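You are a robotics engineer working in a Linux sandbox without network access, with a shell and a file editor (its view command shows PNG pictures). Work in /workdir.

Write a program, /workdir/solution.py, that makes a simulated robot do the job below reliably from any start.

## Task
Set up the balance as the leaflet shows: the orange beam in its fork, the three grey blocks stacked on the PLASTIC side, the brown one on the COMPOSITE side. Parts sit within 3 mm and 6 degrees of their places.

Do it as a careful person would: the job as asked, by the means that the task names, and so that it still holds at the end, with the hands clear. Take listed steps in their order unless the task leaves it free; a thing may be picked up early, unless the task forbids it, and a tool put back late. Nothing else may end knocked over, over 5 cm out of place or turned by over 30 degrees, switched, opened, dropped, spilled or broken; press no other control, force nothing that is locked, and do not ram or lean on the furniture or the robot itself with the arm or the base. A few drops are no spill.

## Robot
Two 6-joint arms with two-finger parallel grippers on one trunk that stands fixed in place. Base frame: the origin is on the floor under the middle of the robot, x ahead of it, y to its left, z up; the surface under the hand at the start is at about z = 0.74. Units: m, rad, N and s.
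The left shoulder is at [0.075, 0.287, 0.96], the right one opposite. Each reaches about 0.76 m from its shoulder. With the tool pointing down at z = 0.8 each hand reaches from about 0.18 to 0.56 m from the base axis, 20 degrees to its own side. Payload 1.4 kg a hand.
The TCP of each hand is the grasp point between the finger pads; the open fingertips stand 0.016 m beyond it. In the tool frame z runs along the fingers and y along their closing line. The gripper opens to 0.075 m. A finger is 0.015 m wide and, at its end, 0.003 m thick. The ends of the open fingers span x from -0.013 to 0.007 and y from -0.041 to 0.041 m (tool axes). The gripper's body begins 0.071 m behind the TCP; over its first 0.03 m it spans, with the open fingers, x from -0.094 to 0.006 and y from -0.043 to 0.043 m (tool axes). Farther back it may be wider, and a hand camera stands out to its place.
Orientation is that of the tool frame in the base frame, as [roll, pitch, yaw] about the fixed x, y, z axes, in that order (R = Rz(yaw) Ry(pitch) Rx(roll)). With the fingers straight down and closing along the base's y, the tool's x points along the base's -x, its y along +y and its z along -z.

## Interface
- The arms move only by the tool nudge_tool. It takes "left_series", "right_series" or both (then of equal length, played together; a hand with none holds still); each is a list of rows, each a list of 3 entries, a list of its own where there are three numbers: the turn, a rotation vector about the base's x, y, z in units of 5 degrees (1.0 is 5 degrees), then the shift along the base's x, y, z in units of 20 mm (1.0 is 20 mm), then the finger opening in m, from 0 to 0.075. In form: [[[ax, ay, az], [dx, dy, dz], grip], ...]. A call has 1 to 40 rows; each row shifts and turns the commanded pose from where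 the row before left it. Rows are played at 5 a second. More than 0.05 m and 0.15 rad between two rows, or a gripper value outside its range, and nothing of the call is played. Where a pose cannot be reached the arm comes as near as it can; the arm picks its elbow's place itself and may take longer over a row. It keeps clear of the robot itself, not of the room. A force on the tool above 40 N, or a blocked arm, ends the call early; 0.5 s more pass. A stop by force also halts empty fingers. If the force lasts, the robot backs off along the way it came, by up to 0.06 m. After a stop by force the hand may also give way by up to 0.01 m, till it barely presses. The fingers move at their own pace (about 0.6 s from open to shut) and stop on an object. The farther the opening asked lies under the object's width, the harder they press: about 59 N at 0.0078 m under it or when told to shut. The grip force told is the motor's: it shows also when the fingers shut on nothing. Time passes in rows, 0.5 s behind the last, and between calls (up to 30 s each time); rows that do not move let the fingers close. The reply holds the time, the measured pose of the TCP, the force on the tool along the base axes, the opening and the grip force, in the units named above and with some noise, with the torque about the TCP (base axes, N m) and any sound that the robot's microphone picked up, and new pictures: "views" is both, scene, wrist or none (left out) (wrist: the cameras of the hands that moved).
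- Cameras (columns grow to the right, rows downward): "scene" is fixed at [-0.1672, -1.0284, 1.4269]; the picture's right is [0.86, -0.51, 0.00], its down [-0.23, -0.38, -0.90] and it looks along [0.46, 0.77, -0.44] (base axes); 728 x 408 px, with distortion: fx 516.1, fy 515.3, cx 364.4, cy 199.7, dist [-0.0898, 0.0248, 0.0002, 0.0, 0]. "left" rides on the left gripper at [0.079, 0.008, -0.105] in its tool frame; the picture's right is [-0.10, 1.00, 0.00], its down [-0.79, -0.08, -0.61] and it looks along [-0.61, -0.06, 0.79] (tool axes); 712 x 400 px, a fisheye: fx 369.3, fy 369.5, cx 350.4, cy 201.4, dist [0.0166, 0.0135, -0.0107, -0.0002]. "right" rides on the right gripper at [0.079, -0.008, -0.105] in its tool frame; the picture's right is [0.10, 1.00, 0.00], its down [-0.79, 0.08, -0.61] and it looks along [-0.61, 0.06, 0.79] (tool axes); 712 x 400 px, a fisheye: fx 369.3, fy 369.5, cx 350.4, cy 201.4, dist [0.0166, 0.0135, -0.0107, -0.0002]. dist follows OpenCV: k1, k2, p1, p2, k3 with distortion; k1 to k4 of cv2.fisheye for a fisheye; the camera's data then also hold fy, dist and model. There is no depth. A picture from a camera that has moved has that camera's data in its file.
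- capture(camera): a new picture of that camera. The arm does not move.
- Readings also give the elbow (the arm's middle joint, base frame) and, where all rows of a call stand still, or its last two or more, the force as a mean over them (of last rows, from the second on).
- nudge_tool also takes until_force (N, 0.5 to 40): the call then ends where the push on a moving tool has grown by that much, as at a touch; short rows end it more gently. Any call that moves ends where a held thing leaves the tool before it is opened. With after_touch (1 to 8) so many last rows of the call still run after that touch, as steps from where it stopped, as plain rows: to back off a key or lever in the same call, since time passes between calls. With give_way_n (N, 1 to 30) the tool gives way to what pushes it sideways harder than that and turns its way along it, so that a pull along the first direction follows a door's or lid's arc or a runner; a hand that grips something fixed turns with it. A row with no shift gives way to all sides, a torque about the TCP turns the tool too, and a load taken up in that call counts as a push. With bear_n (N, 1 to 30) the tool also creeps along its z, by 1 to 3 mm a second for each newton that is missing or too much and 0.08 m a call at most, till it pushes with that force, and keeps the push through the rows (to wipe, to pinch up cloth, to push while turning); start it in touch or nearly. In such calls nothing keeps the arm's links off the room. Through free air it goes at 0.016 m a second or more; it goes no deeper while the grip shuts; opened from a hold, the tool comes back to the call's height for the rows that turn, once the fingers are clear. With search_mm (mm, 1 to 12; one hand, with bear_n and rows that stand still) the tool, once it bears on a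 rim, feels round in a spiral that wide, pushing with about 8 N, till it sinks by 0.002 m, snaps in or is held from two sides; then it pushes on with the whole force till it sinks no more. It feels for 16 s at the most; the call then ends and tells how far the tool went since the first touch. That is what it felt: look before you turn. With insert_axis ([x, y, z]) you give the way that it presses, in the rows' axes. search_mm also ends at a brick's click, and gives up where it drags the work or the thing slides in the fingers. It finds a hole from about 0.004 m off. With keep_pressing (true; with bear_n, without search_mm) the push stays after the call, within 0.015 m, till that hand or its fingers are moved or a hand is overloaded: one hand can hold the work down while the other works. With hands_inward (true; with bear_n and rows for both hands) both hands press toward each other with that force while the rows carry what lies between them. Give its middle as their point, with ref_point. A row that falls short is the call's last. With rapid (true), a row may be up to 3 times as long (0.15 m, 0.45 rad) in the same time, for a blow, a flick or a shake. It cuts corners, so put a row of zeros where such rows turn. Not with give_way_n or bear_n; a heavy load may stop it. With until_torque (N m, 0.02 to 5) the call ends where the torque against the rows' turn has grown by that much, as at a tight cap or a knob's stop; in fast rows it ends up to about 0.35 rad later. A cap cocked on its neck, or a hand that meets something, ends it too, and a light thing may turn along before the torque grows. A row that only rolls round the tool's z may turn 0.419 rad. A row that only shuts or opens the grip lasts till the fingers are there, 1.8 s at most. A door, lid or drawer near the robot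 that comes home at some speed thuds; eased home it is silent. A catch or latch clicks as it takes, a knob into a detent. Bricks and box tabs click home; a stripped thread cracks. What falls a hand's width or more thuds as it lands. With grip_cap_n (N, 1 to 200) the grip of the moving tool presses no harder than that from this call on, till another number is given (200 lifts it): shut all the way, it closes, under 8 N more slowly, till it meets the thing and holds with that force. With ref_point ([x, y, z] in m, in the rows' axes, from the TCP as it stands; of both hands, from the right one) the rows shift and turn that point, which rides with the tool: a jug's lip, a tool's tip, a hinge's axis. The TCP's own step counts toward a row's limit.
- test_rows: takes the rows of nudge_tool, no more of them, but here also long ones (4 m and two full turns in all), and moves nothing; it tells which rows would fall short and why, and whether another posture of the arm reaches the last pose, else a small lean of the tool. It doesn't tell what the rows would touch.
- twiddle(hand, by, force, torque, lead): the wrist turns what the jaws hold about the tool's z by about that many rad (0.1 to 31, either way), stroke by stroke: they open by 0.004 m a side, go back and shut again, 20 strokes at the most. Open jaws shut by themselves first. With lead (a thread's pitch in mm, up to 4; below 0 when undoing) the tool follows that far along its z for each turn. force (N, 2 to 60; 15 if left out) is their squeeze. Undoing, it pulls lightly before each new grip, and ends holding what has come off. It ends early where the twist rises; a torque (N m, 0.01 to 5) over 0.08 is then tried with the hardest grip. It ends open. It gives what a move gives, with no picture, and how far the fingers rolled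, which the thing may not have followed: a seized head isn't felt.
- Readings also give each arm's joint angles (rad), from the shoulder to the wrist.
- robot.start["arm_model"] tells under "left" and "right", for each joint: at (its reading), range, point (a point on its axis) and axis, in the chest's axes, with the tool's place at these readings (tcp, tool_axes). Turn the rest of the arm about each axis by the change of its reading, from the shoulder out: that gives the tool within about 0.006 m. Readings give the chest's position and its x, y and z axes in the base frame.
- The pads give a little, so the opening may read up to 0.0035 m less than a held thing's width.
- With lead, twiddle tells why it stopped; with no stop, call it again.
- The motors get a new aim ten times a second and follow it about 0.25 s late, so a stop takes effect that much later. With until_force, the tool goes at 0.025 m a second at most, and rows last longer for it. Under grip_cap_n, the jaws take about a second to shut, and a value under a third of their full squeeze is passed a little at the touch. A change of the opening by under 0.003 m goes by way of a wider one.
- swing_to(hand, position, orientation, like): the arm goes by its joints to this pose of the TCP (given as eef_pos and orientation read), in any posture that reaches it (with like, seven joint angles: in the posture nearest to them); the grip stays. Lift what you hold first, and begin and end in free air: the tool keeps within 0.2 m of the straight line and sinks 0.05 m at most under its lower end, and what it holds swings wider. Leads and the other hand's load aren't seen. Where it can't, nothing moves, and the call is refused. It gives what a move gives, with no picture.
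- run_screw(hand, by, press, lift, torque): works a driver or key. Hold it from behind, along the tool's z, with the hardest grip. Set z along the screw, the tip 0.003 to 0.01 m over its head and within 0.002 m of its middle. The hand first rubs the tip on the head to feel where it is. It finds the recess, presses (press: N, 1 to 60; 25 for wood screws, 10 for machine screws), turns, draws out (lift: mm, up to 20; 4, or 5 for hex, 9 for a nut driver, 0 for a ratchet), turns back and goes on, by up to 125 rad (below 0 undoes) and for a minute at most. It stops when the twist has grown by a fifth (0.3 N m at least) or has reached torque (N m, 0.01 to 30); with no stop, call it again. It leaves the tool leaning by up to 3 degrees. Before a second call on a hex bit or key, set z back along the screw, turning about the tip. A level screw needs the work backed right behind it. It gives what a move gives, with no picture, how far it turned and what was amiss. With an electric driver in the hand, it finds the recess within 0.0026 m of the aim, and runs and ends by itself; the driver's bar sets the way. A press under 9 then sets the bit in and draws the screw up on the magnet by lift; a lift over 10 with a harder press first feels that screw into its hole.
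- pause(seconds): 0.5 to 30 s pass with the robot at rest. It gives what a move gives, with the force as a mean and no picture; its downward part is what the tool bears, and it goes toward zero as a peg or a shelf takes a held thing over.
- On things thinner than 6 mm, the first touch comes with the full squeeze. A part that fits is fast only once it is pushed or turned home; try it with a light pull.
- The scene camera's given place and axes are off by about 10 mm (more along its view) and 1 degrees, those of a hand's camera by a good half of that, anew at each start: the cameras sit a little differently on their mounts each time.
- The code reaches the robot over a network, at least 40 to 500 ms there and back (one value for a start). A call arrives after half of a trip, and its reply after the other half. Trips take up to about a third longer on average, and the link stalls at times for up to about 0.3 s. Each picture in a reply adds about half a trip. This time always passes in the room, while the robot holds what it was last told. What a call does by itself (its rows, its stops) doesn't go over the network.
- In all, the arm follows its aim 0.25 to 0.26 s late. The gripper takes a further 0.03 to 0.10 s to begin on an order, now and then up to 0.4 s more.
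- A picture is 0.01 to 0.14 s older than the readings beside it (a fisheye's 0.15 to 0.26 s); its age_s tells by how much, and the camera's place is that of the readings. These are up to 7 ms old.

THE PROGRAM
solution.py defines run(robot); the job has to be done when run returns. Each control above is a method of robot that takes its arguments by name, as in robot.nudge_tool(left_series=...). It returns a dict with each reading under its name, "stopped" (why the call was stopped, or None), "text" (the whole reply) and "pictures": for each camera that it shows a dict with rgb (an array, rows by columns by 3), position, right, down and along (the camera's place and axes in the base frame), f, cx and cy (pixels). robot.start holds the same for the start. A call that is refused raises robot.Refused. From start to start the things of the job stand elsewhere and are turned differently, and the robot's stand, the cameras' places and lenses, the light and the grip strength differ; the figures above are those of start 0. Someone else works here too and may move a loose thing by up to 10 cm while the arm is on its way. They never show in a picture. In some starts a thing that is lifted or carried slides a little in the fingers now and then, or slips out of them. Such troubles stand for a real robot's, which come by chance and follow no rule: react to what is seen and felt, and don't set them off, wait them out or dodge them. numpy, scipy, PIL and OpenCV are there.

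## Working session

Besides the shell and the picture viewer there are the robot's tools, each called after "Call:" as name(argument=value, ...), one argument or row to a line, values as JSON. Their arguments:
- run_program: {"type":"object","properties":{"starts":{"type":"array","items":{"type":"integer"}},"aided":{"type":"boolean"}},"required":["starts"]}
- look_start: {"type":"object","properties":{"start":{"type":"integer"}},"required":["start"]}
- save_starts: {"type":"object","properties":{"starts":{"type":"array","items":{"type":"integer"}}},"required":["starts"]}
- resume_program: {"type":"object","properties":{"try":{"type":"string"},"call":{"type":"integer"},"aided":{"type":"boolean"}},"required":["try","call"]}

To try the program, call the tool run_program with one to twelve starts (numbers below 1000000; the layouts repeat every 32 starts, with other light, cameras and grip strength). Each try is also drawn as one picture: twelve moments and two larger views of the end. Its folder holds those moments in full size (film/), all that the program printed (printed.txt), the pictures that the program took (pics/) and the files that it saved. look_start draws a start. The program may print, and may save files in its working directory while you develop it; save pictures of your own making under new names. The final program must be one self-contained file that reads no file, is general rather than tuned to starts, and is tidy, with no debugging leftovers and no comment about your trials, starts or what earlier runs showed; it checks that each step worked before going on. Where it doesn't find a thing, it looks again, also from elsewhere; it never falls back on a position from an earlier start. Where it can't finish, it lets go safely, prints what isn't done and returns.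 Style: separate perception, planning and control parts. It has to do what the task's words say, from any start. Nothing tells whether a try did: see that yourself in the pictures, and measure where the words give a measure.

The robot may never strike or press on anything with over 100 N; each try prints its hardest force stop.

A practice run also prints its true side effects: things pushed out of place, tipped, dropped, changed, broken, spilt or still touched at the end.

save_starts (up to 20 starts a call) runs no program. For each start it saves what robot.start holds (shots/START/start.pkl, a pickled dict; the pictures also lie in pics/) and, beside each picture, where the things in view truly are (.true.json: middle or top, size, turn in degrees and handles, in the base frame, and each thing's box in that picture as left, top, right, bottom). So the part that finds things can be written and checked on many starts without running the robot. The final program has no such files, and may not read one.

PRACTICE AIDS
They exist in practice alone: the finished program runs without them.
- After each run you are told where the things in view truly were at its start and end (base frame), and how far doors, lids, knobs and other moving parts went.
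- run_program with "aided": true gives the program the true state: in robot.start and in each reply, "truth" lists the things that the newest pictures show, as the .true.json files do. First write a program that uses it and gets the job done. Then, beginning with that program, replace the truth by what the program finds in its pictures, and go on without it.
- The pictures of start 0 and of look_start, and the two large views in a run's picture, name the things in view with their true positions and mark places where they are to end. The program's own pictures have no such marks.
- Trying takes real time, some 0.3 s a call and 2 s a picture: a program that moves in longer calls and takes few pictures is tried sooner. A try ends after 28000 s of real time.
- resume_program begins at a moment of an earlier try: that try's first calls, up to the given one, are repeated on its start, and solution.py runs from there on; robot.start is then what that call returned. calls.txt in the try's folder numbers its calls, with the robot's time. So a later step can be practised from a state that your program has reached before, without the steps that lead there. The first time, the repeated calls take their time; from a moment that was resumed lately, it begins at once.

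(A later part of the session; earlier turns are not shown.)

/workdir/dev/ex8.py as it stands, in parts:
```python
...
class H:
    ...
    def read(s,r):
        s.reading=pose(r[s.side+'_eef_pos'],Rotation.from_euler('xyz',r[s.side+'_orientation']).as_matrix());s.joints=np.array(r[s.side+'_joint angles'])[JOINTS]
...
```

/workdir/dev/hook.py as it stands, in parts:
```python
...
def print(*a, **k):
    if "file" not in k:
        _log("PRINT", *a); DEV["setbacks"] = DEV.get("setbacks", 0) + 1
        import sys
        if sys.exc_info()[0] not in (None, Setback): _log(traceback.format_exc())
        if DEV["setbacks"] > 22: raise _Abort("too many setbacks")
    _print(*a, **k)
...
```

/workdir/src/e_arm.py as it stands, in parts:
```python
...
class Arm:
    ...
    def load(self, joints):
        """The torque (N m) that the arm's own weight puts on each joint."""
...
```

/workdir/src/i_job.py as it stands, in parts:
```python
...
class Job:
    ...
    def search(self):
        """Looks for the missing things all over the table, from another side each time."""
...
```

```bash
cd /workdir; cat dev/L.sh dev/S.sh; grep -n "PRINT\|choose_pick\|waiting\|review\|route" runs/022_start76/log.txt | cut -c1-220 | head -70
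```

```text
#!/bin/bash
# L.sh RUN lo hi [grep-v pattern]
awk -v lo=$2 -v hi=$3 '$1 ~ /^[0-9]+$/ && $1+0>=lo && $1+0<=hi' /workdir/runs/$1/log.txt | grep -Ev "${4:-ZZZ}" | sed -E 's/^ *([0-9]+) +[0-9.]+ /\1 /; s/ +/ /g; s/\[ /[/g; s/ [0-9.]+s( |$)/ /; s/ aim-read.*//' | cut -c1-230
#!/bin/bash
# S.sh 'glob' : setbacks, redos and end state of each try
for d in /workdir/runs/$1; do echo "== $(basename $d) $(grep -c ' look ' $d/log.txt) looks: $(grep -E "PRINT|inspect|choose_pick|release|Error" $d/log.txt | sed -E 's/^ *([0-9]+) +[0-9.]+ /\1 /; s/ +/ /g; s/choose_pick (.)[a-z]* (..)[a-z]* at.*grasp ([0-9]+).*/\1\3\2/; s/release [a-z]* [a-z]* (stand|beam) */+/; s/release.*/_/; s/inspect (..).*/?\1/; s/PRINT Setback: the/!/; s/arm was stopped .*left the tool.*/SLIP/; s/ where it should be//' | awk '{ if ($2 ~ /^[+_]/) printf "%s", $2; else printf " %s", $0 }' | sed -E 's/([0-9]+) ([lr?])/\1\2/g' | cut -c1-600)"; done
16:  18   47.0 choose_pick left beam at [587.7 482.  812. ] grasp 13 turned 180 0.3s
17:  18   47.0 route [ 293.6  390.  1002.6] [ 293.6  390.  1002.6] [476.6 404.2 850.7] -> [476.6 404.2 800.7] 0.0s
31:  29   67.1 route [490.3 397.  790.9] [490.3 397.  910.9] [554.9  21.3 910.9] -> [554.9  21.3 818.3] 2.3s
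55:  49  105.4 review 1 placed be[ 0.5 -0.2  0.1 -0.1 -0.2 -0.1] 0.0s
57:  49  105.4 choose_pick right brown at [ 556.8 -137.9  750. ] grasp 0 turned 0 2.9s
58:  49  105.4 route [539.7  19.2 828.9] [539.7  19.2 828.9] [ 293.5  387.3 1001.4] -> [ 293.5  387.3 1001.4] 0.0s
59:  50  116.0 route [ 319.6 -386.8 1001.5] [ 319.6 -386.8 1001.5] [ 535.3 -180.5  856.8] -> [ 535.3 -180.5  806.8] 0.1s
63:  55  126.7 PRINT Setback: the brown is no longer where it was.
67:  57  132.1 review 1 placed be[-0.2  0.3  0.3 -0.   0.1  0. ] 0.0s
69:  57  132.1 choose_pick right brown at [ 468.2 -177.9  750. ] grasp 0 turned 0 3.0s
70:  57  132.1 route [ 540.  -180.1  847.2] [ 540.  -180.1  847.2] [ 440.6 -216.7  856.7] -> [ 440.6 -216.7  806.7] 0.1s
85:  69  155.8 route [ 448.6 -204.9  788.4] [ 410.3 -216.4  803.4] [545.6   9.3 835.7] -> [561.9  21.  820.7] 0.3s
106:  86  189.3 review 2 placed be[ 0.2 -0.   0.2 -0.   3.8  0. ] br[ 0.   0.5 -0.3 -0.  -0.  -0.1] 0.0s
108:  86  189.3 choose_pick left grey at [487. 175. 750.] grasp 0 turned 180 13.2s
109:  86  189.3 route [544.7  23.4 830. ] [544.7  23.4 830. ] [ 320.1 -387.   999.6] -> [ 320.1 -387.   999.6] 0.1s
110:  87  210.3 route [ 292.9  387.7 1003.4] [ 292.9  387.7 1003.4] [476.9 221.6 856.8] -> [476.9 221.6 806.8] 0.1s
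128: 102  235.6 route [480.  206.3 786.3] [480.  206.3 816.3] [473.5 270.1 841.4] -> [553.5 273.7 826.4] 0.8s
153: 123  272.6 review 3 placed be[-0.4 -0.2  0.2  0.1  3.8 -0.3] br[-0.6  1.2 -0.1  0.   0.1  0. ] gr[-0.2 -0.5 -0.2 -0.1 -0.  -0.1] 0.0s
155: 123  272.6 choose_pick left grey at [435.5 -59.8 750. ] grasp 0 turned 180 7.7s
156: 123  272.6 route [532.4 269.1 840. ] [532.4 269.1 840. ] [392.9 -38.4 856.8] -> [392.9 -38.4 806.8] 0.0s
170: 134  300.7 route [406.  -46.3 786.6] [406.  -46.3 906.6] [551.6 273.  906.6] -> [551.6 273.  847.6] 1.4s
172: 135  305.5 PRINT Setback: the left arm was stopped (stopped in row 11 (left hand): the held thing left the tool; the commanded pose is now the measured one).
176: 138  309.8 review 3 placed be[-0.1  0.   0.5  0.2  3.8 -0.6] br[-1.2  0.6 -0.2  0.  -0.1  0.1] gr[-0.2 -0.5 -0.2 -0.1 -0.  -0.1] 0.0s
178: 138  309.8 route [ 318.5 -386.2  998.7] [ 318.5 -386.2  998.7] [413.  -81.3 940. ] -> [413.  -81.3 940. ] 0.0s
179: 138  309.8 route [408.1 -48.9 938.3] [408.1 -48.9 938.3] [ 293.2  387.3 1000. ] -> [ 293.2  387.3 1000. ] 0.0s
180: 139  318.3 route [ 318.5 -386.2  998.7] [ 318.5 -386.2  998.7] [413.  -81.3 940. ] -> [413.  -81.3 940. ] 0.0s
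182: 142  324.3 route [415.1 -83.9 938. ] [415.1 -83.9 938. ] [ 458.5 -168.9  940. ] -> [ 458.5 -168.9  940. ] 0.0s
183: 142  324.3 route [415.1 -83.9 938. ] [415.1 -83.9 938. ] [ 458.5 -168.9  940. ] -> [ 458.5 -168.9  940. ] 0.0s
186: 145  335.3 waiting_place [ 489.2 -165.9  750. ] -40 1.2s
187: 145  335.3 choose_pick right grey at [ 484.4 -282.8  755.5] grasp 0 turned 0 3.1s
188: 145  335.3 route [ 455.8 -168.1  940.9] [ 455.8 -168.1  940.9] [ 453.8 -247.9  863.4] -> [ 453.8 -247.9  813.4] 0.0s
190: 148  351.6 PRINT Setback: the grey has been moved.
195: 150  354.9 route [ 456.8 -245.4  909.6] [ 456.8 -245.4  909.6] [515.  -25.3 906.4] -> [515.  -25.3 906.4] 0.0s
196: 150  354.9 route [ 456.8 -245.4  909.6] [ 456.8 -245.4  909.6] [515.  -25.3 906.4] -> [515.  -25.3 906.4] 0.0s
198: 153  362.3 review 3 placed be[-0.3  0.1  0.1  0.1  3.8 -0.4] br[-1.1  0.2  0.1  0.1 -0.1 -0.4] gr[-1.  -0.1  0.   0.1 -0.  -0. ] 0.6s
200: 153  362.3 waiting_place [ 489.2 -165.9  750. ] -40 1.1s
201: 153  362.3 choose_pick right grey at [ 483.2 -283.3  750.6] grasp 0 turned 0 5.4s
202: 153  362.3 route [513.4 -26.7 907.2] [513.4 -26.7 907.2] [ 466.2 -236.7  855.8] -> [ 466.2 -236.7  805.8] 0.0s
215: 163  386.2 waiting_place [ 449.9 -187.2  750. ] 100 1.7s
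216: 163  386.2 route [ 473.6 -252.2  788.4] [ 473.6 -252.2  818.4] [ 455.4 -218.3  818.4] -> [ 455.4 -218.3  788.6] 0.5s
230: 175  413.8 review 3 placed be[-0.5 -0.6  0.1  0.3  3.7 -0.2] br[-1.2 -1.  -0.   0.1  0.  -1.2] gr[-1.  -0.1  0.   0.1 -0.  -0. ] 0.0s
232: 175  413.8 choose_pick left grey at [ 449.1 -188.   750. ] grasp 0 turned 180 6.7s
233: 175  413.8 route [ 457.7 -234.   803.3] [ 457.7 -234.   973.3] [ 320.3 -386.8  999.6] -> [ 320.3 -386.8  999.6] 1.1s
234: 176  429.8 route [291.2 388.2 997.2] [291.2 388.2 997.2] [ 440.3 -141.2  856.8] -> [ 440.3 -141.2  806.8] 0.1s
249: 188  457.3 route [ 444.4 -159.2  792. ] [ 444.4 -159.2  912. ] [553.8 273.1 912. ] -> [553.8 273.1 848.3] 1.7s
280: 215  510.5 review 4 placed be[-0.4 -0.2  0.3  0.1  3.8 -0.3] br[-0.7  1.1  0.  -0.1 -0.1 -0.1] gr[-0.7 -0.6 -0.2  0.  -0.1 -0.6] gr[ 1.2 -0.8 -0.  -0.   0.1  0.5] 0.0s
282: 215  510.5 route [ 320.6 -386.3  999.5] [ 320.6 -386.3  999.5] [ 462.2 -294.8  940. ] -> [ 462.2 -294.8  940. ] 0.0s
283: 215  510.5 route [536.3 269.2 862.8] [536.3 269.2 862.8] [ 293.3  386.3 1001. ] -> [ 293.3  386.3 1001. ] 0.0s
284: 216  517.1 route [ 320.6 -386.3  999.5] [ 320.6 -386.3  999.5] [ 462.2 -294.8  940. ] -> [ 462.2 -294.8  940. ] 0.0s
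286: 219  521.6 route [ 463.5 -293.8  944.1] [ 463.5 -293.8  944.1] [ 463.2 -352.3  940. ] -> [ 463.2 -352.3  940. ] 0.0s
287: 219  521.6 route [ 463.5 -293.8  944.1] [ 463.5 -293.8  944.1] [ 463.2 -352.3  940. ] -> [ 463.2 -352.3  940. ] 0.0s
289: 222  531.3 route [ 463.4 -352.3  939.3] [ 463.4 -352.3  939.3] [ 458.5 -169.   940. ] -> [ 458.5 -169.   940. ] 0.0s
290: 222  531.3 route [ 463.4 -352.3  939.3] [ 463.4 -352.3  939.3] [ 458.5 -169.   940. ] -> [ 458.5 -169.   940. ] 0.0s
292: 225  542.0 route [ 458.  -168.5  938.9] [ 458.  -168.5  938.9] [ 579.3 -341.9  910.5] -> [ 579.3 -341.9  910.5] 0.0s
293: 225  542.0 route [ 458.  -168.5  938.9] [ 458.  -168.5  938.9] [ 579.3 -341.9  910.5] -> [ 579.3 -341.9  910.5] 0.0s
295: 228  553.7 route [ 577.3 -342.3  910.6] [ 577.3 -342.3  910.6] [ 576.4 -180.1  910.5] -> [ 576.4 -180.1  910.5] 0.0s
296: 228  553.7 route [ 577.3 -342.3  910.6] [ 577.3 -342.3  910.6] [ 576.4 -180.1  910.5] -> [ 576.4 -180.1  910.5] 0.0s
298: 231  564.3 route [ 289.4  386.5 1001.4] [ 289.4  386.5 1001.4] [430.9  69.9 933.9] -> [430.9  69.9 933.9] 0.0s
299: 231  564.3 route [ 578.7 -180.8  916.7] [ 578.7 -180.8  916.7] [ 320.5 -385.3 1001.6] -> [ 320.5 -385.3 1001.6] 0.0s
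300: 232  576.1 route [ 289.4  386.5 1001.4] [ 289.4  386.5 1001.4] [430.9  69.9 933.9] -> [430.9  69.9 933.9] 0.0s
302: 235  582.4 route [427.6  69.2 934.4] [427.6  69.2 934.4] [574.   86.9 910.5] -> [574.   86.9 910.5] 0.0s
303: 235  582.4 route [427.6  69.2 934.4] [427.6  69.2 934.4] [574.   86.9 910.5] -> [574.   86.9 910.5] 0.0s
305: 238  593.6 route [575.2  85.1 913.4] [575.2  85.1 913.4] [443.7 241.5 940. ] -> [443.7 241.5 940. ] 0.0s
306: 238  593.6 route [575.2  85.1 913.4] [575.2  85.1 913.4] [443.7 241.5 940. ] -> [443.7 241.5 940. ] 0.0s
308: 241  606.2 route [445.6 242.6 937.9] [445.6 242.6 937.9] [559.9 252.2 910.5] -> [559.9 252.2 910.5] 0.0s
309: 241  606.2 route [445.6 242.6 937.9] [445.6 242.6 937.9] [559.9 252.2 910.5] -> [559.9 252.2 910.5] 0.0s
312: 244  617.9 choose_pick None 4.8s
313: 244  617.9 choose_pick None 4.8s
314: 244  617.9 choose_pick None 4.8s
316: 244  617.9 route [558.6 253.  911.5] [558.6 253.  911.5] [578.7  48.3 939.5] -> [578.7  48.3 939.5] 0.0s
```

View /workdir/runs/022_start76/film.png

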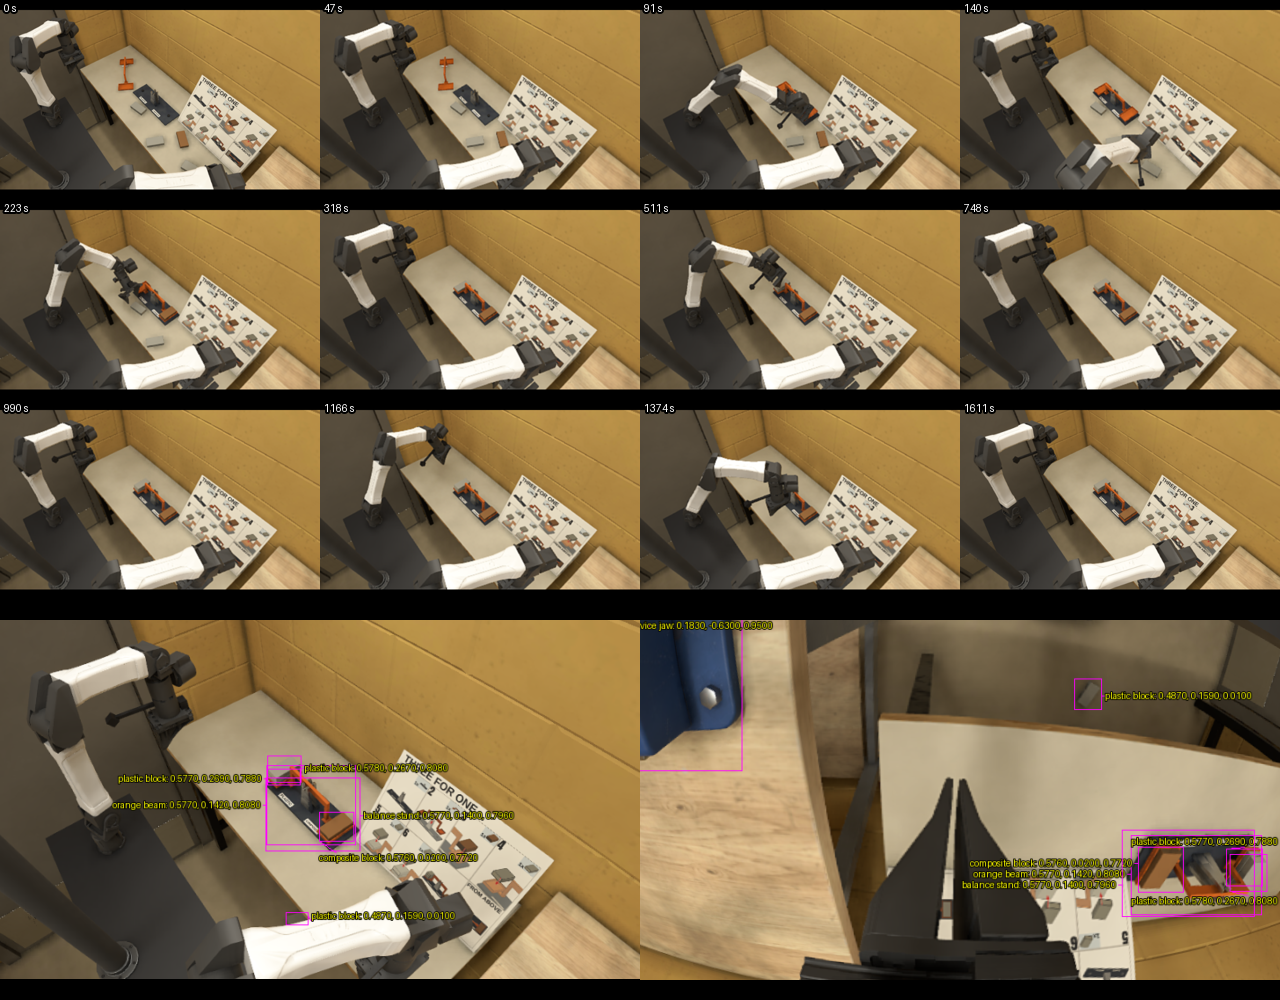

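```bash
cd /workdir; cat dev/drop.py; cat dev/tr.py; grep -l "left the tool" runs/*/log.txt | wc -l; python - <<'E'
import pickle
d=pickle.load(open('/workdir/runs/022_start76/dev.pkl','rb'))
o=d['obs'][30]; print(o.keys()); print(o['truth'][:2]); print(o['after']['ground'])
E
dev/L.sh 022_start76 123 150
```

```text
# fault injection: opens the fingers during a carry
_rng = None
_deliver = Job.deliver
def _deliver_dropping(s, hand, step):
    global _rng
    _rng = _rng or np.random.default_rng(int(abs(s.robot.start["left_eef_pos"][0]) * 1e6) + DROP_SEED)
    DEV["armed"] = DEV.get("drops", 0) < 4 and _rng.random() < 0.65 and s.mishaps == 0
    return _deliver(s, hand, step)
Job.deliver = _deliver_dropping
def _nudge(robot, **k):
    key = next(x for x in k if x.endswith("_series")); rows = k[key]; hand = DEV["job"].hands[key[0] == "r"]
    if not (DEV.get("armed") and DEV["job"].scene.load_of(hand) and len(rows) > 8): return robot.nudge_tool(**k)
    DEV["armed"] = False; DEV["drops"] = DEV.get("drops", 0) + 1
    n = int(_rng.integers(min(7, len(rows) - 2), len(rows) - 1)); w = hand.width + 0.0045
    rows = rows[:n] + [[r[0], r[1], w] for r in rows[n:n + 3]] + [[[0, 0, 0], [0, 0, 0], min(0.075, w + 0.012)]] * 3
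    r = robot.nudge_tool(**{key: rows}, views="none"); DEV["n"] += 1
    aim = hand.aim
    for row in k[key][n + 3:][::-1]: aim = pose(aim[:3, 3] - np.array(row[1]) * 0.02, turn(-np.array(row[0]) * 5 * DEG) @ aim[:3, :3])
    at = hand._pose_in(r)
    robot.nudge_tool(**{key: [[(turn_vector(at @ inverse(aim)) / (5 * DEG)).tolist(), ((at - aim)[:3, 3] / 0.02).tolist(), 0.0], [[0, 0, 0], [0, 0, 0], 0.0]]}, views="none")
    _log("INJECTED at row", n, "of", len(k[key]))
    return {**r, "stopped": "injected: the held thing left the tool"}
DEV["nudge_tool"] = _nudge
DROP_SEED = 0
import pickle,sys
d=pickle.load(open(f'/workdir/runs/{sys.argv[1]}/dev.pkl','rb'))
lo,hi=int(sys.argv[2]),int(sys.argv[3])
for o in d['obs']:
    if lo<=o['n']<=hi and o['truth']:
        print(o['n'],' | '.join(f"{t['name'][:14]} {[round(1e3*x) for x in t.get('centre',t.get('top',[]))]} {t.get('yaw')} {t.get('tilt')}" for t in o['truth'] if any(k in t['name'] for k in (sys.argv[4:] or ['']))))
18
dict_keys(['n', 'side', 'before', 'after', 'truth', 'pic', 'seen'])
[{'name': 'orange beam', 'centre': [0.577, 0.142, 0.808], 'size': [0.303, 0.098, 0.083], 'yaw': -90.0, 'tilt': 4, 'foot_top_z': [0.756, 0.859]}, {'name': 'plastic block', 'centre': [0.417, -0.063, 0.75], 'size': [0.045, 0.09, 0.02], 'yaw': 61.0, 'tilt': 0, 'foot_top_z': [0.74, 0.76]}]
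(array([[ 3.27427922e-02,  9.99463811e-01, -2.23834054e-05,
         5.89005977e-01],
       [-9.99463811e-01,  3.27427925e-02,  1.02496484e-05,
         1.47526201e-01],
       [ 1.09770478e-05,  2.20358016e-05,  1.00000000e+00,
         7.39999397e-01],
       [ 0.00000000e+00,  0.00000000e+00,  0.00000000e+00,
         1.00000000e+00]]), array([[ 91, 129],
       [210, 168]]))
123 look l [0.3 0.5 0.4 -0. 0. 0. ] st:0.96/406 gr:0.97/118 be:0.99/293 br:0.99/69 | beam [-0.4 -0.2 0.2 0.1 3.8 -0.3]
123 review 3 placed be[-0.4 -0.2 0.2 0.1 3.8 -0.3] br[-0.6 1.2 -0.1 0. 0.1 0. ] gr[-0.2 -0.5 -0.2 -0.1 -0. -0.1] 
123 fetch grey block 2 on the PLASTIC tray
123 choose_pick left grey at [435.5 -59.8 750. ] grasp 0 turned 180 
123 route [532.4 269.1 840. ] [532.4 269.1 840. ] [392.9 -38.4 856.8] -> [392.9 -38.4 806.8] 
126 look l [0.7 0.5 0.8 -0.4 0.1 0.4] st:0.85/411 be:0.97/224 gr:0.92/118 gr:0.99/186 br:0.90/118 | beam [-0.1 -1.6 0.9 -0.1 3.8 -0.6]
127 move [3.8 0.8 -1.3 -0. 0.6 -0. ]
128 move [-1.3 0.7 -0.4 -0.2 -0.2 -0.2]
129 look l [-0.5 0. -0.3 -0.1 -0.1 0.1] st:0.85/293 be:0.99/182 gr:1.00/142 gr:0.99/186 br:0.97/61 | beam [-0.4 -1. -0.1 0.2 3.5 -0.6]
129 align True [-2.5 0.9 -0.1 0.1 -0.2 -0.1] 
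130 move [0.2 -1.5 0.4 0.3 -0.2 -0.1]
131 look l [-0.5 -0.3 -0.3 -0. 0.1 -0.3] st:0.83/204 be:0.95/142 gr:1.00/135 gr:0.99/74 br:0.73/15 | beam [-0.4 0.3 0.3 0.7 3.9 0.5]
131 align True [0.5 -0.7 -0.5 0.6 -0.3 -0.2] 
131 take left grey 
132 shut 43.8 
133 move [1.6 0.3 1.2 -0. 0.1 0.1]
134 look l [0.9 1.2 0.9 0.2 -0. 0.2] st:0.87/254 be:0.98/155 gr:0.93/110 gr:0.92/170 br:0.93/46 | beam [-0.6 -0. -0.1 0.4 3.8 0.5] inhand [-0.1 -0. 0.3 0.6 -0.4 0.4]
134 deliver left grey block 2 on the PLASTIC tray
134 route [406. -46.3 786.6] [406. -46.3 906.6] [551.6 273. 906.6] -> [551.6 273. 847.6] 
135 REPLY stopped in row 11 (left hand): the held thing left the tool; the commanded pose is now the measured one ['heard: thud, thud', 'stopped in row 11 (left hand): the held thing left the tool; the commanded pose is now the me
135 PRINT Setback: the left arm was stopped (stopped in row 11 (left hand): the held thing left the tool; the commanded pose is now the measured one).
135 recover
137 move [3.8 -0.1 5.1 -0.1 0.7 0.2]
138 look l [0.1 0. 0.1 -0.2 -0. -0.1] st:0.83/323 be:0.99/237 gr:0.99/186 br:0.83/118 | beam [-0.1 0. 0.5 0.2 3.8 -0.6]
138 review 3 placed be[-0.1 0. 0.5 0.2 3.8 -0.6] br[-1.2 0.6 -0.2 0. -0.1 0.1] gr[-0.2 -0.5 -0.2 -0.1 -0. -0.1] 
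138 search
138 route [318.5 -386.2 998.7] [318.5 -386.2 998.7] [413. -81.3 940. ] -> [413. -81.3 940. ] 
138 route [408.1 -48.9 938.3] [408.1 -48.9 938.3] [293.2 387.3 1000. ] -> [293.2 387.3 1000. ] 
139 route [318.5 -386.2 998.7] [318.5 -386.2 998.7] [413. -81.3 940. ] -> [413. -81.3 940. ] 
142 look r [0.8 -1.2 -0.4 0.2 0.4 0.1] st:0.98/87 gr:0.87/67 gr:0.86/70 
142 route [415.1 -83.9 938. ] [415.1 -83.9 938. ] [458.5 -168.9 940. ] -> [458.5 -168.9 940. ] 
142 route [415.1 -83.9 938. ] [415.1 -83.9 938. ] [458.5 -168.9 940. ] -> [458.5 -168.9 940. ] 
145 look r [0.6 2.3 -0.9 0.1 -0.2 0.2] st:0.89/397 gr:0.99/81 be:0.97/303 gr:1.00/186 br:0.98/103 grASKEW:0.93/136 | beam [-0.1 0.1 0.3 0. 3.7 -0.4]
145 fetch grey block 2 on the PLASTIC tray
145 waiting_place [489.2 -165.9 750. ] -40 
145 choose_pick right grey at [484.4 -282.8 755.5] grasp 0 turned 0 
145 route [455.8 -168.1 940.9] [455.8 -168.1 940.9] [453.8 -247.9 863.4] -> [453.8 -247.9 813.4] 
148 look r [-2.1 -0.1 2. -0.5 -0. -0. ] gr:0.98/93 grASKEW:0.94/110 
148 PRINT Setback: the grey has been moved.
148 recover
149 move [0.5 0.5 1. -0. -0. 0. ]
150 look r [0.5 0.2 -2.7 0. 0.1 0. ] gr:0.99/74 gr:1.00/75 
150 inspect brown
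150 route [456.8 -245.4 909.6] [456.8 -245.4 909.6] [515. -25.3 906.4] -> [515. -25.3 906.4] 
150 route [456.8 -245.4 909.6] [456.8 -245.4 909.6] [515. -25.3 906.4] -> [515. -25.3 906.4] 
```

```bash
cd /workdir/dev; cat > slips.py <<'E'
import pickle,glob,re,numpy as np
for f in sorted(glob.glob('/workdir/runs/*/dev.pkl')):
    log=open(f.replace('dev.pkl','log.txt')).read()
    if 'left the tool' not in log: continue
    inj='INJECTED' in log
    d=pickle.load(open(f,'rb'))
    for n,k,r in d['calls']:
        if not (r.get('stopped') and 'left the tool' in r['stopped']): continue
        side='left' if 'left_series' in k else 'right'
        prev=[o for o in d['obs'] if o['n']<n][-1]; hi=0 if side=='left' else 1
        th=[t for t in prev['after']['things'] if t[2]==hi]
        if not th: print(f,n,'no load'); continue
        name,local=th[0][:2]; H=prev['after']['hands'][hi]
        st=[t for t in prev['after']['things'] if t[0]=='stand'][0][1][:3,3]
        tst=[t for o in d['obs'] for t in o['truth'] or [] if 'stand' in t['name']][0]['centre']
        p0=(H['tool']@local)[:3,3]-np.r_[st[:2],0.74]
        rd=[x for x in d['calls'] if x[0]<n][-1][2][side+'_eef_pos']
        mv=np.array(r[side+'_eef_pos'])-rd
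        key={'grey':'plastic','brown':'composite','beam':'beam'}[name]
        known=[np.array(t['centre']) for o in d['obs'] if o['n']<n for t in o['truth'] or [] if key in t['name']]
        res=None
        for o in d['obs']:
            if o['n']>n and res is None:
                for t in o['truth'] or []:
                    if key in t['name'] and min(np.linalg.norm(np.array(t['centre'])-q) for q in known)>0.006: res=t
        print(f.split('/')[3],n,'INJ' if inj else '',name,re.search(r'row (\d+)',r['stopped']) and re.search(r'row (\d+)',r['stopped']).group(1),'of',len(k[side+'_series']),'from',np.round(p0*1e3),'at',np.round((p0+mv)*1e3),'->',res and np.round((np.array(res['centre'])-np.r_[tst[:2],0.74])*1e3),res and res['tilt'])
E
python slips.py
```

```text
012_start24 180  brown 10 of 36 from [ -12. -125.   46.] at [ -13. -126.  127.] -> None None
017_start24 29  beam 11 of 40 from [-60. 382. 106.] at [-48. 385. 224.] -> [-64. 388.  41.] 0
/workdir/runs/017_start24/dev.pkl 83 no load
017_start24 126  grey 9 of 32 from [-142.    1.   33.] at [-142.    0.  122.] -> [-158.  -10.   10.] 0
018_start20 57  brown 13 of 33 from [ -71. -376.   31.] at [ -65. -376.  156.] -> [-132. -315.   22.] 164
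018_start4 112  grey 10 of 32 from [-147.   69.   35.] at [-143.   68.  130.] -> [-190.   91.   10.] 0
018_start4 168  grey 8 of 40 from [-140. -162.   34.] at [-136. -163.  103.] -> [-126. -189.   10.] 0
019_start0 100 INJ brown None of 29 from [ -66. -314.   32.] at [ -74. -212.   72.] -> [ -84. -208.   10.] 0
019_start0 117 INJ brown None of 27 from [ -80. -211.   33.] at [ -82. -192.   88.] -> [ -78. -198.   10.] 0
019_start0 132 INJ brown None of 23 from [ -73. -199.   32.] at [ -83. -158.   90.] -> [ -72. -163.   22.] 43
019_start0 466 INJ grey 13 of 29 from [-145. -107.   34.] at [-137.  -41.   53.] -> [-162.  -65.   10.] 0
019_start0 510 INJ grey 13 of 13 from [ -1. 126.  91.] at [-78. 126. 109.] -> [-84. 184.  10.] 180
019_start0 592 INJ grey 9 of 20 from [ -1. 125. 105.] at [-88. 133. 105.] -> [-105.  179.   10.] 180
019_start13 30 INJ beam None of 40 from [-15. 309. 103.] at [-11. 309. 222.] -> [ -8. 191.  49.] 3
019_start13 55 INJ beam None of 40 from [-16. 308. 103.] at [ 24. 197. 230.] -> [ -8. 191.  49.] 3
019_start13 102 INJ brown None of 26 from [-135. -309.   32.] at [ -78. -114.   85.] -> [ -88. -119.   25.] 20
019_start14 41 INJ beam None of 38 from [-25. 181. 104.] at [ -8. -30. 149.] -> [-66.  34.  60.] 1
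019_start14 83 INJ beam None of 20 from [-61.  39. 124.] at [  1. -22. 153.] -> [-44.  -6.  59.] 5
019_start14 117 INJ beam None of 13 from [-41.  -3. 120.] at [  1.   4. 160.] -> [-35.   1.  55.] 7
019_start14 205 INJ beam None of 24 from [-37.   5. 115.] at [-25. -15. 157.] -> [-51. -20.  53.] 7
/workdir/runs/019_start14/dev.pkl 280 no load
019_start20 58 INJ brown 7 of 27 from [ -71. -377.   32.] at [ -66. -376.   67.] -> [ -82. -128.   26.] 20
019_start20 85 INJ brown None of 26 from [ -76. -376.   34.] at [ -75. -133.   84.] -> [ -82. -128.   26.] 20
019_start20 122 INJ brown None of 30 from [-114. -170.   34.] at [ -99. -104.   90.] -> [ -78. -141.   25.] 18
019_start20 160 INJ brown None of 30 from [-114. -171.   34.] at [ -99. -126.   89.] -> [ -87. -143.   16.] 16
019_start20 183 INJ brown None of 27 from [ -87. -143.   38.] at [ -85. -107.   85.] -> [-115. -189.   51.] 1
019_start23 80 INJ brown None of 21 from [ -78. -349.   34.] at [ -83. -119.   86.] -> [ -67. -189.   15.] 16
019_start23 133 INJ grey None of 24 from [-137.   71.   34.] at [-112.  111.   90.] -> [-118.   82.   10.] 0
019_start23 151 INJ grey None of 21 from [-117.   85.   32.] at [-83. 153.  92.] -> [-96.  99.  16.] 7
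019_start23 178 INJ grey None of 12 from [-92.  95.  34.] at [-76. 121.  92.] -> [-147.   93.   53.] 0
019_start5 129 INJ brown None of 31 from [  -9. -315.   33.] at [ -67. -158.   85.] -> [ -81. -118.   26.] 22
019_start5 208 INJ brown None of 18 from [ -69. -124.   47.] at [ -70. -216.   91.] -> [ -88. -194.   10.] 0
020_start48 186  grey 9 of 21 from [  3. 125. 104.] at [-76. 125. 114.] -> [-98. 135.  16.] 7
/workdir/runs/020_start53/dev.pkl 197 no load
020_start53 214  grey 14 of 29 from [-123. -412.   35.] at [ -98. -325.   43.] -> [-113. -370.   10.] 0
/workdir/runs/020_start53/dev.pkl 226 no load
020_start59 70  brown 9 of 18 from [-149. -172.   33.] at [-137. -166.   70.] -> [-162. -163.   10.] 0
/workdir/runs/021_start34/dev.pkl 195 no load
021_start39 78  brown 13 of 17 from [ -78. -130.   81.] at [ -14. -129.   74.] -> [ -79. -123.   27.] 24
022_start76 135  grey 11 of 40 from [-154. -208.   32.] at [-152. -211.  146.] -> [ -90.   19. -730.] 0
/workdir/runs/022_start78/dev.pkl 138 no load
022_start78 182  grey 10 of 40 from [-155. -238.   34.] at [-153. -238.  130.] -> [-145. -262.   10.] 0
/workdir/runs/022_start92/dev.pkl 56 no load
```

```bash
cd /workdir; dev/S.sh '022*'; dev/L.sh 022_start87 20 140 "move|route" | cut -c1-200 | head -120
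```

```text
== 022_start64 78 looks:  18l0be 23 ! beam is no longer where it was. 25l0be+ 53r2br_ 73r0br+ 108l0gr+ 145l0gr+ 169l0gr+ 203?gr
== 022_start65 86 looks:  18l4be+ 42r0br+ 74l0gr 103 ! grey would not go to its place.+ 127l1gr+ 167?gr 170r0gr_ 192l0gr+ 236?gr
== 022_start74 84 looks:  18l12be+ 47r1br+ 80l0gr+ 115r0gr_ 135l0gr+ 160r0gr_ 184l0gr+ 218?gr
== 022_start76 155 looks:  18l13be+ 49r0br 55 ! brown is no longer where it was. 57r0br+ 86l0gr+ 123l0gr 135 ! left SLIP 145r0gr 148 ! grey has been moved. 150?br 153r0gr_ 175l0gr+ 244 choose_pick None 4.8s 244 choose_pick None 4.8s 244 choose_pick None 4.8s 244?gr 255 PRINT Setback: no hand can take the grey. 257?gr 345l9gr 348 ! grey is no longer where it was. 469 PRINT The grey is not to be found. 470 PRINT Not done: grey block 3 on the PLASTIC tray.
== 022_start78 104 looks:  18r7be+ 50?be 53r1be+ 86r0br 94 ! brown is no longer where it was. 96?be 99r0br+ 127l0gr 138 ! left SLIP 141l0gr+ 169r1gr 182 ! right SLIP 189r1gr+ 221r1gr+ 250?gr 253l0gr+ 287?gr
== 022_start80 69 looks:  18l12be 21 ! beam is no longer where it was. 26l13be+ 61r0br+ 90l0gr+ 120l0gr+ 142l0gr+ 184?gr
== 022_start82 116 looks:  18l1be_ 48l4be+ 73?be 76r1br+ 109l0gr+ 137l0gr+ 166r0gr_ 189l0gr+ 233l0gr_ 253?gr 256l0gr+ 278l0gr+ 311?gr
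== 022_start83 75 looks:  18l4be+ 42?be 45r0br+ 70l0gr+ 109l0gr+ 139r0gr_ 162?br 165l0gr+ 199?gr
== 022_start84 176 looks:  18l8be 23 ! beam has been moved. 25l3be+ 49r0br+ 78l0gr 110 ! grey would not go to its place. 130 ! grey would not go to its place.+ 158?be 161r0gr_ 181l0gr+ 208?be 211l0gr_ 233?be 236l1gr_ 256?be 259r0br_ 279?be 282r3be+ 306r0br+ 330l0gr+ 362l1gr+ 391r0gr_ 411l1gr+ 445?gr
== 022_start87 139 looks:  18l6be 72 ! beam would not go to its place. 121 ! beam would not go to its place. 149 ! beam would not go to its place._ 165l12be+ 194?be 197r4be+ 231?be 234r4be+ 263r1br+ 292l0gr+ 325l0gr+ 351r0gr_ 374l0gr+ 403?gr
== 022_start88 92 looks:  18l12be 21 ! beam is no longer where it was. 23l6be+ 58?be 61r3be+ 86?be 89r0br+ 114l0gr+ 150l0gr+ 185r0gr_ 207l0gr+ 241?gr
== 022_start92 68 looks:  18l9be+ 46r0br 56 ! right SLIP 59?be 62r0br+ 87l0gr+ 113l0gr+ 137r1gr+ 186?gr
21 look l [-2.7 3.5 2.3 -0.1 -0.1 0. ] be:0.98/139 
23 look l [1.4 0.1 -1. -0.3 0.2 -0.2] be:0.99/117 
23 align True [0.4 -0.3 -1.3 0.2 1.9 0. ] 
26 look l [-0.2 0.9 0.1 0.3 0. 0.6] be:1.00/101 
26 align True [-1.5 0.1 0.8 0. 1.5 0.5] 
26 take left beam 
27 shut 21.7 
29 look l [0. 0. 0. 0. -0. -0.] be:1.00/73 inhand [-2.2 0.6 1.1 0.1 0.9 0.4]
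29 deliver left the beam in its fork
32 look l [-0.1 -1.6 2.4 -0.2 0.6 -0. ] st:0.97/276 be:0.99/72 inhand [-2.1 0.6 1.1 0.1 0.8 0.4]
34 look l [-0.8 0.7 1.7 -0.1 0. -0.1] st:0.96/273 be:1.00/72 inhand [-2. 0.6 1.1 0.1 0.6 0.4]
34 align True [0.3 1.3 1.6 -0.3 0.1 0.6] 
36 look l [-0.3 0.2 0.1 -0. -0.1 0.1] st:0.97/248 be:0.99/72 inhand [-2. 0.6 1.2 0.1 0.5 0.3]
36 align True [0.3 0.4 -0.1 -0.5 0.2 0.3] 
40 look l [-0.3 -1.3 0.4 0.1 -0.2 0. ] st:0.98/196 be:1.00/65 inhand [-2. 0.6 1.2 0.1 0.4 0.3]
44 look l [0.2 -0.3 0.1 0. 0.1 -0.1] st:0.99/196 be:1.00/65 inhand [-2. 0.6 1.3 0.1 0.3 0.3]
44 align True [1.6 1.4 -0.9 0.1 -0.4 -0.7] 
48 look l [0.1 1.1 0.8 -0.1 -0. 0.1] st:0.98/196 be:1.00/60 inhand [-2. 0.6 1.3 0.1 0.3 0.3]
52 look l [-0. 1.7 0.4 -0. 0. 0.1] st:0.98/195 be:1.00/60 inhand [-2. 0.6 1.3 0. 0.2 0.3]
56 look l [-0.1 0.2 0.1 -0.1 -0. -0. ] st:0.99/195 be:1.00/60 inhand [-2. 0.6 1.4 0. 0.2 0.3]
60 look l [0.1 0.5 -0. -0.1 0. -0. ] st:0.99/194 be:1.00/60 inhand [-2. 0.5 1.4 -0. 0.2 0.3]
64 look l [0.2 0.3 0.1 -0.1 0. 0.1] st:0.99/195 be:1.00/60 inhand [-1.9 0.6 1.4 -0. 0.1 0.3]
68 look l [0. 0.4 0.1 0. -0. -0. ] st:0.99/194 be:1.00/61 inhand [-1.9 0.5 1.4 0. 0.1 0.3]
72 look l [-0.1 0.6 0.3 -0.1 -0. 0. ] st:0.98/196 be:1.00/61 inhand [-2. 0.5 1.4 -0. 0.1 0.3]
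72 align False [0.2 1.1 3.1 0.4 -0.3 -0.1] 
72 PRINT Setback: the beam would not go to its place.
72 recover
76 look l [-0.2 -5. -2.1 0.4 0.2 -0. ] st:0.95/290 be:1.00/73 inhand [-1.7 0.7 1.1 0.2 0.3 0.5]
76 deliver left the beam in its fork
78 look l [-1.1 1.7 -0.9 0.1 -0.1 -0.1] st:0.97/299 be:1.00/77 inhand [-1.7 0.7 0.9 0.3 0.5 0.5]
81 look l [1.2 -0.2 1. -0. 0.1 0.1] st:0.96/279 be:1.00/72 inhand [-1.6 0.7 0.9 0.4 0.6 0.5]
81 align True [-1. -1.1 -0.7 -0.6 0.4 0.8] 
83 look l [0.2 0.2 0.3 0. 0. -0. ] st:0.97/247 be:1.00/76 inhand [-1.7 0.7 0.9 0.4 0.7 0.6]
83 align True [-0.5 -0.1 -0.6 -0.4 0.5 -0.1] 
85 look l [-0.5 -0. 0.4 -0. -0.1 0. ] st:0.98/200 be:1.00/67 inhand [-1.7 0.7 0.8 0.4 0.8 0.6]
89 look l [0.4 -1.5 -0.3 0. -0. -0. ] st:0.98/199 be:1.00/65 inhand [-1.7 0.7 0.9 0.5 0.9 0.6]
93 look l [-0. 0.1 0.2 -0. -0. 0.1] st:0.97/199 be:1.00/70 inhand [-1.9 0.7 0.9 0.5 0.9 0.6]
93 align True [0.4 1.5 -0.3 -0.1 -0.2 -0.5] 
97 look l [-0.1 2.1 0.9 -0.1 0. -0. ] st:0.97/199 be:1.00/63 inhand [-1.9 0.7 0.9 0.6 0.9 0.6]
101 look l [-0. -0.3 0.2 0. -0.1 0. ] st:0.97/194 be:1.00/60 inhand [-1.9 0.7 0.9 0.6 0.9 0.6]
105 look l [0.7 0.4 -0. -0.1 0. 0.1] st:0.98/194 be:1.00/60 inhand [-1.9 0.7 1. 0.6 0.9 0.6]
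109 look l [-0.1 0.9 0.4 -0.1 -0. -0.1] st:0.98/194 be:1.00/60 inhand [-1.9 0.7 0.9 0.6 0.9 0.6]
113 look l [0.1 0.5 0.3 -0.1 0.1 -0. ] st:0.98/194 be:1.00/62 inhand [-1.9 0.7 1. 0.6 1. 0.6]
117 look l [0.3 -0.2 0.1 -0.1 -0. 0.1] st:0.98/194 be:1.00/61 inhand [-1.9 0.7 1. 0.6 1. 0.6]
121 look l [0.1 1.3 0.3 -0.1 -0. -0.1] st:0.98/194 be:1.00/64 inhand [-1.9 0.7 1. 0.6 1. 0.6]
121 align False [0.2 1.5 3.1 0.4 -0.5 -0.2] 
121 PRINT Setback: the beam would not go to its place.
121 recover
125 look l [-0.7 -5.8 -0.1 1. -0.1 0.1] st:0.98/245 be:0.99/68 inhand [-1.8 0.8 0.8 0.7 1.1 0.7]
125 deliver left the beam in its fork
127 look l [-0.4 2.2 -2.6 -0.7 0.2 -0.2] st:0.94/360 be:1.00/78 inhand [-1.7 0.8 0.6 0.8 1.3 0.8]
131 look l [-0.4 0.4 -0. 0.1 0. 0. ] st:0.96/285 be:0.99/79 inhand [-1.8 0.8 0.6 0.9 1.3 0.8]
131 align True [0.7 -0.9 2.5 0.2 -0.1 0.6] 
133 look l [-0. -0.2 0.4 0.1 -0. 0. ] st:0.97/240 be:0.99/80 inhand [-1.9 0.8 0.7 0.9 1.4 0.8]
133 align True [-0.3 -0.5 -2.5 -0.5 0.3 0.1] 
137 look l [-0. 2.6 0.2 -0.4 0. 0.1] st:0.96/227 be:1.00/77 inhand [-1.8 0.8 0.7 0.9 1.5 0.7]
```

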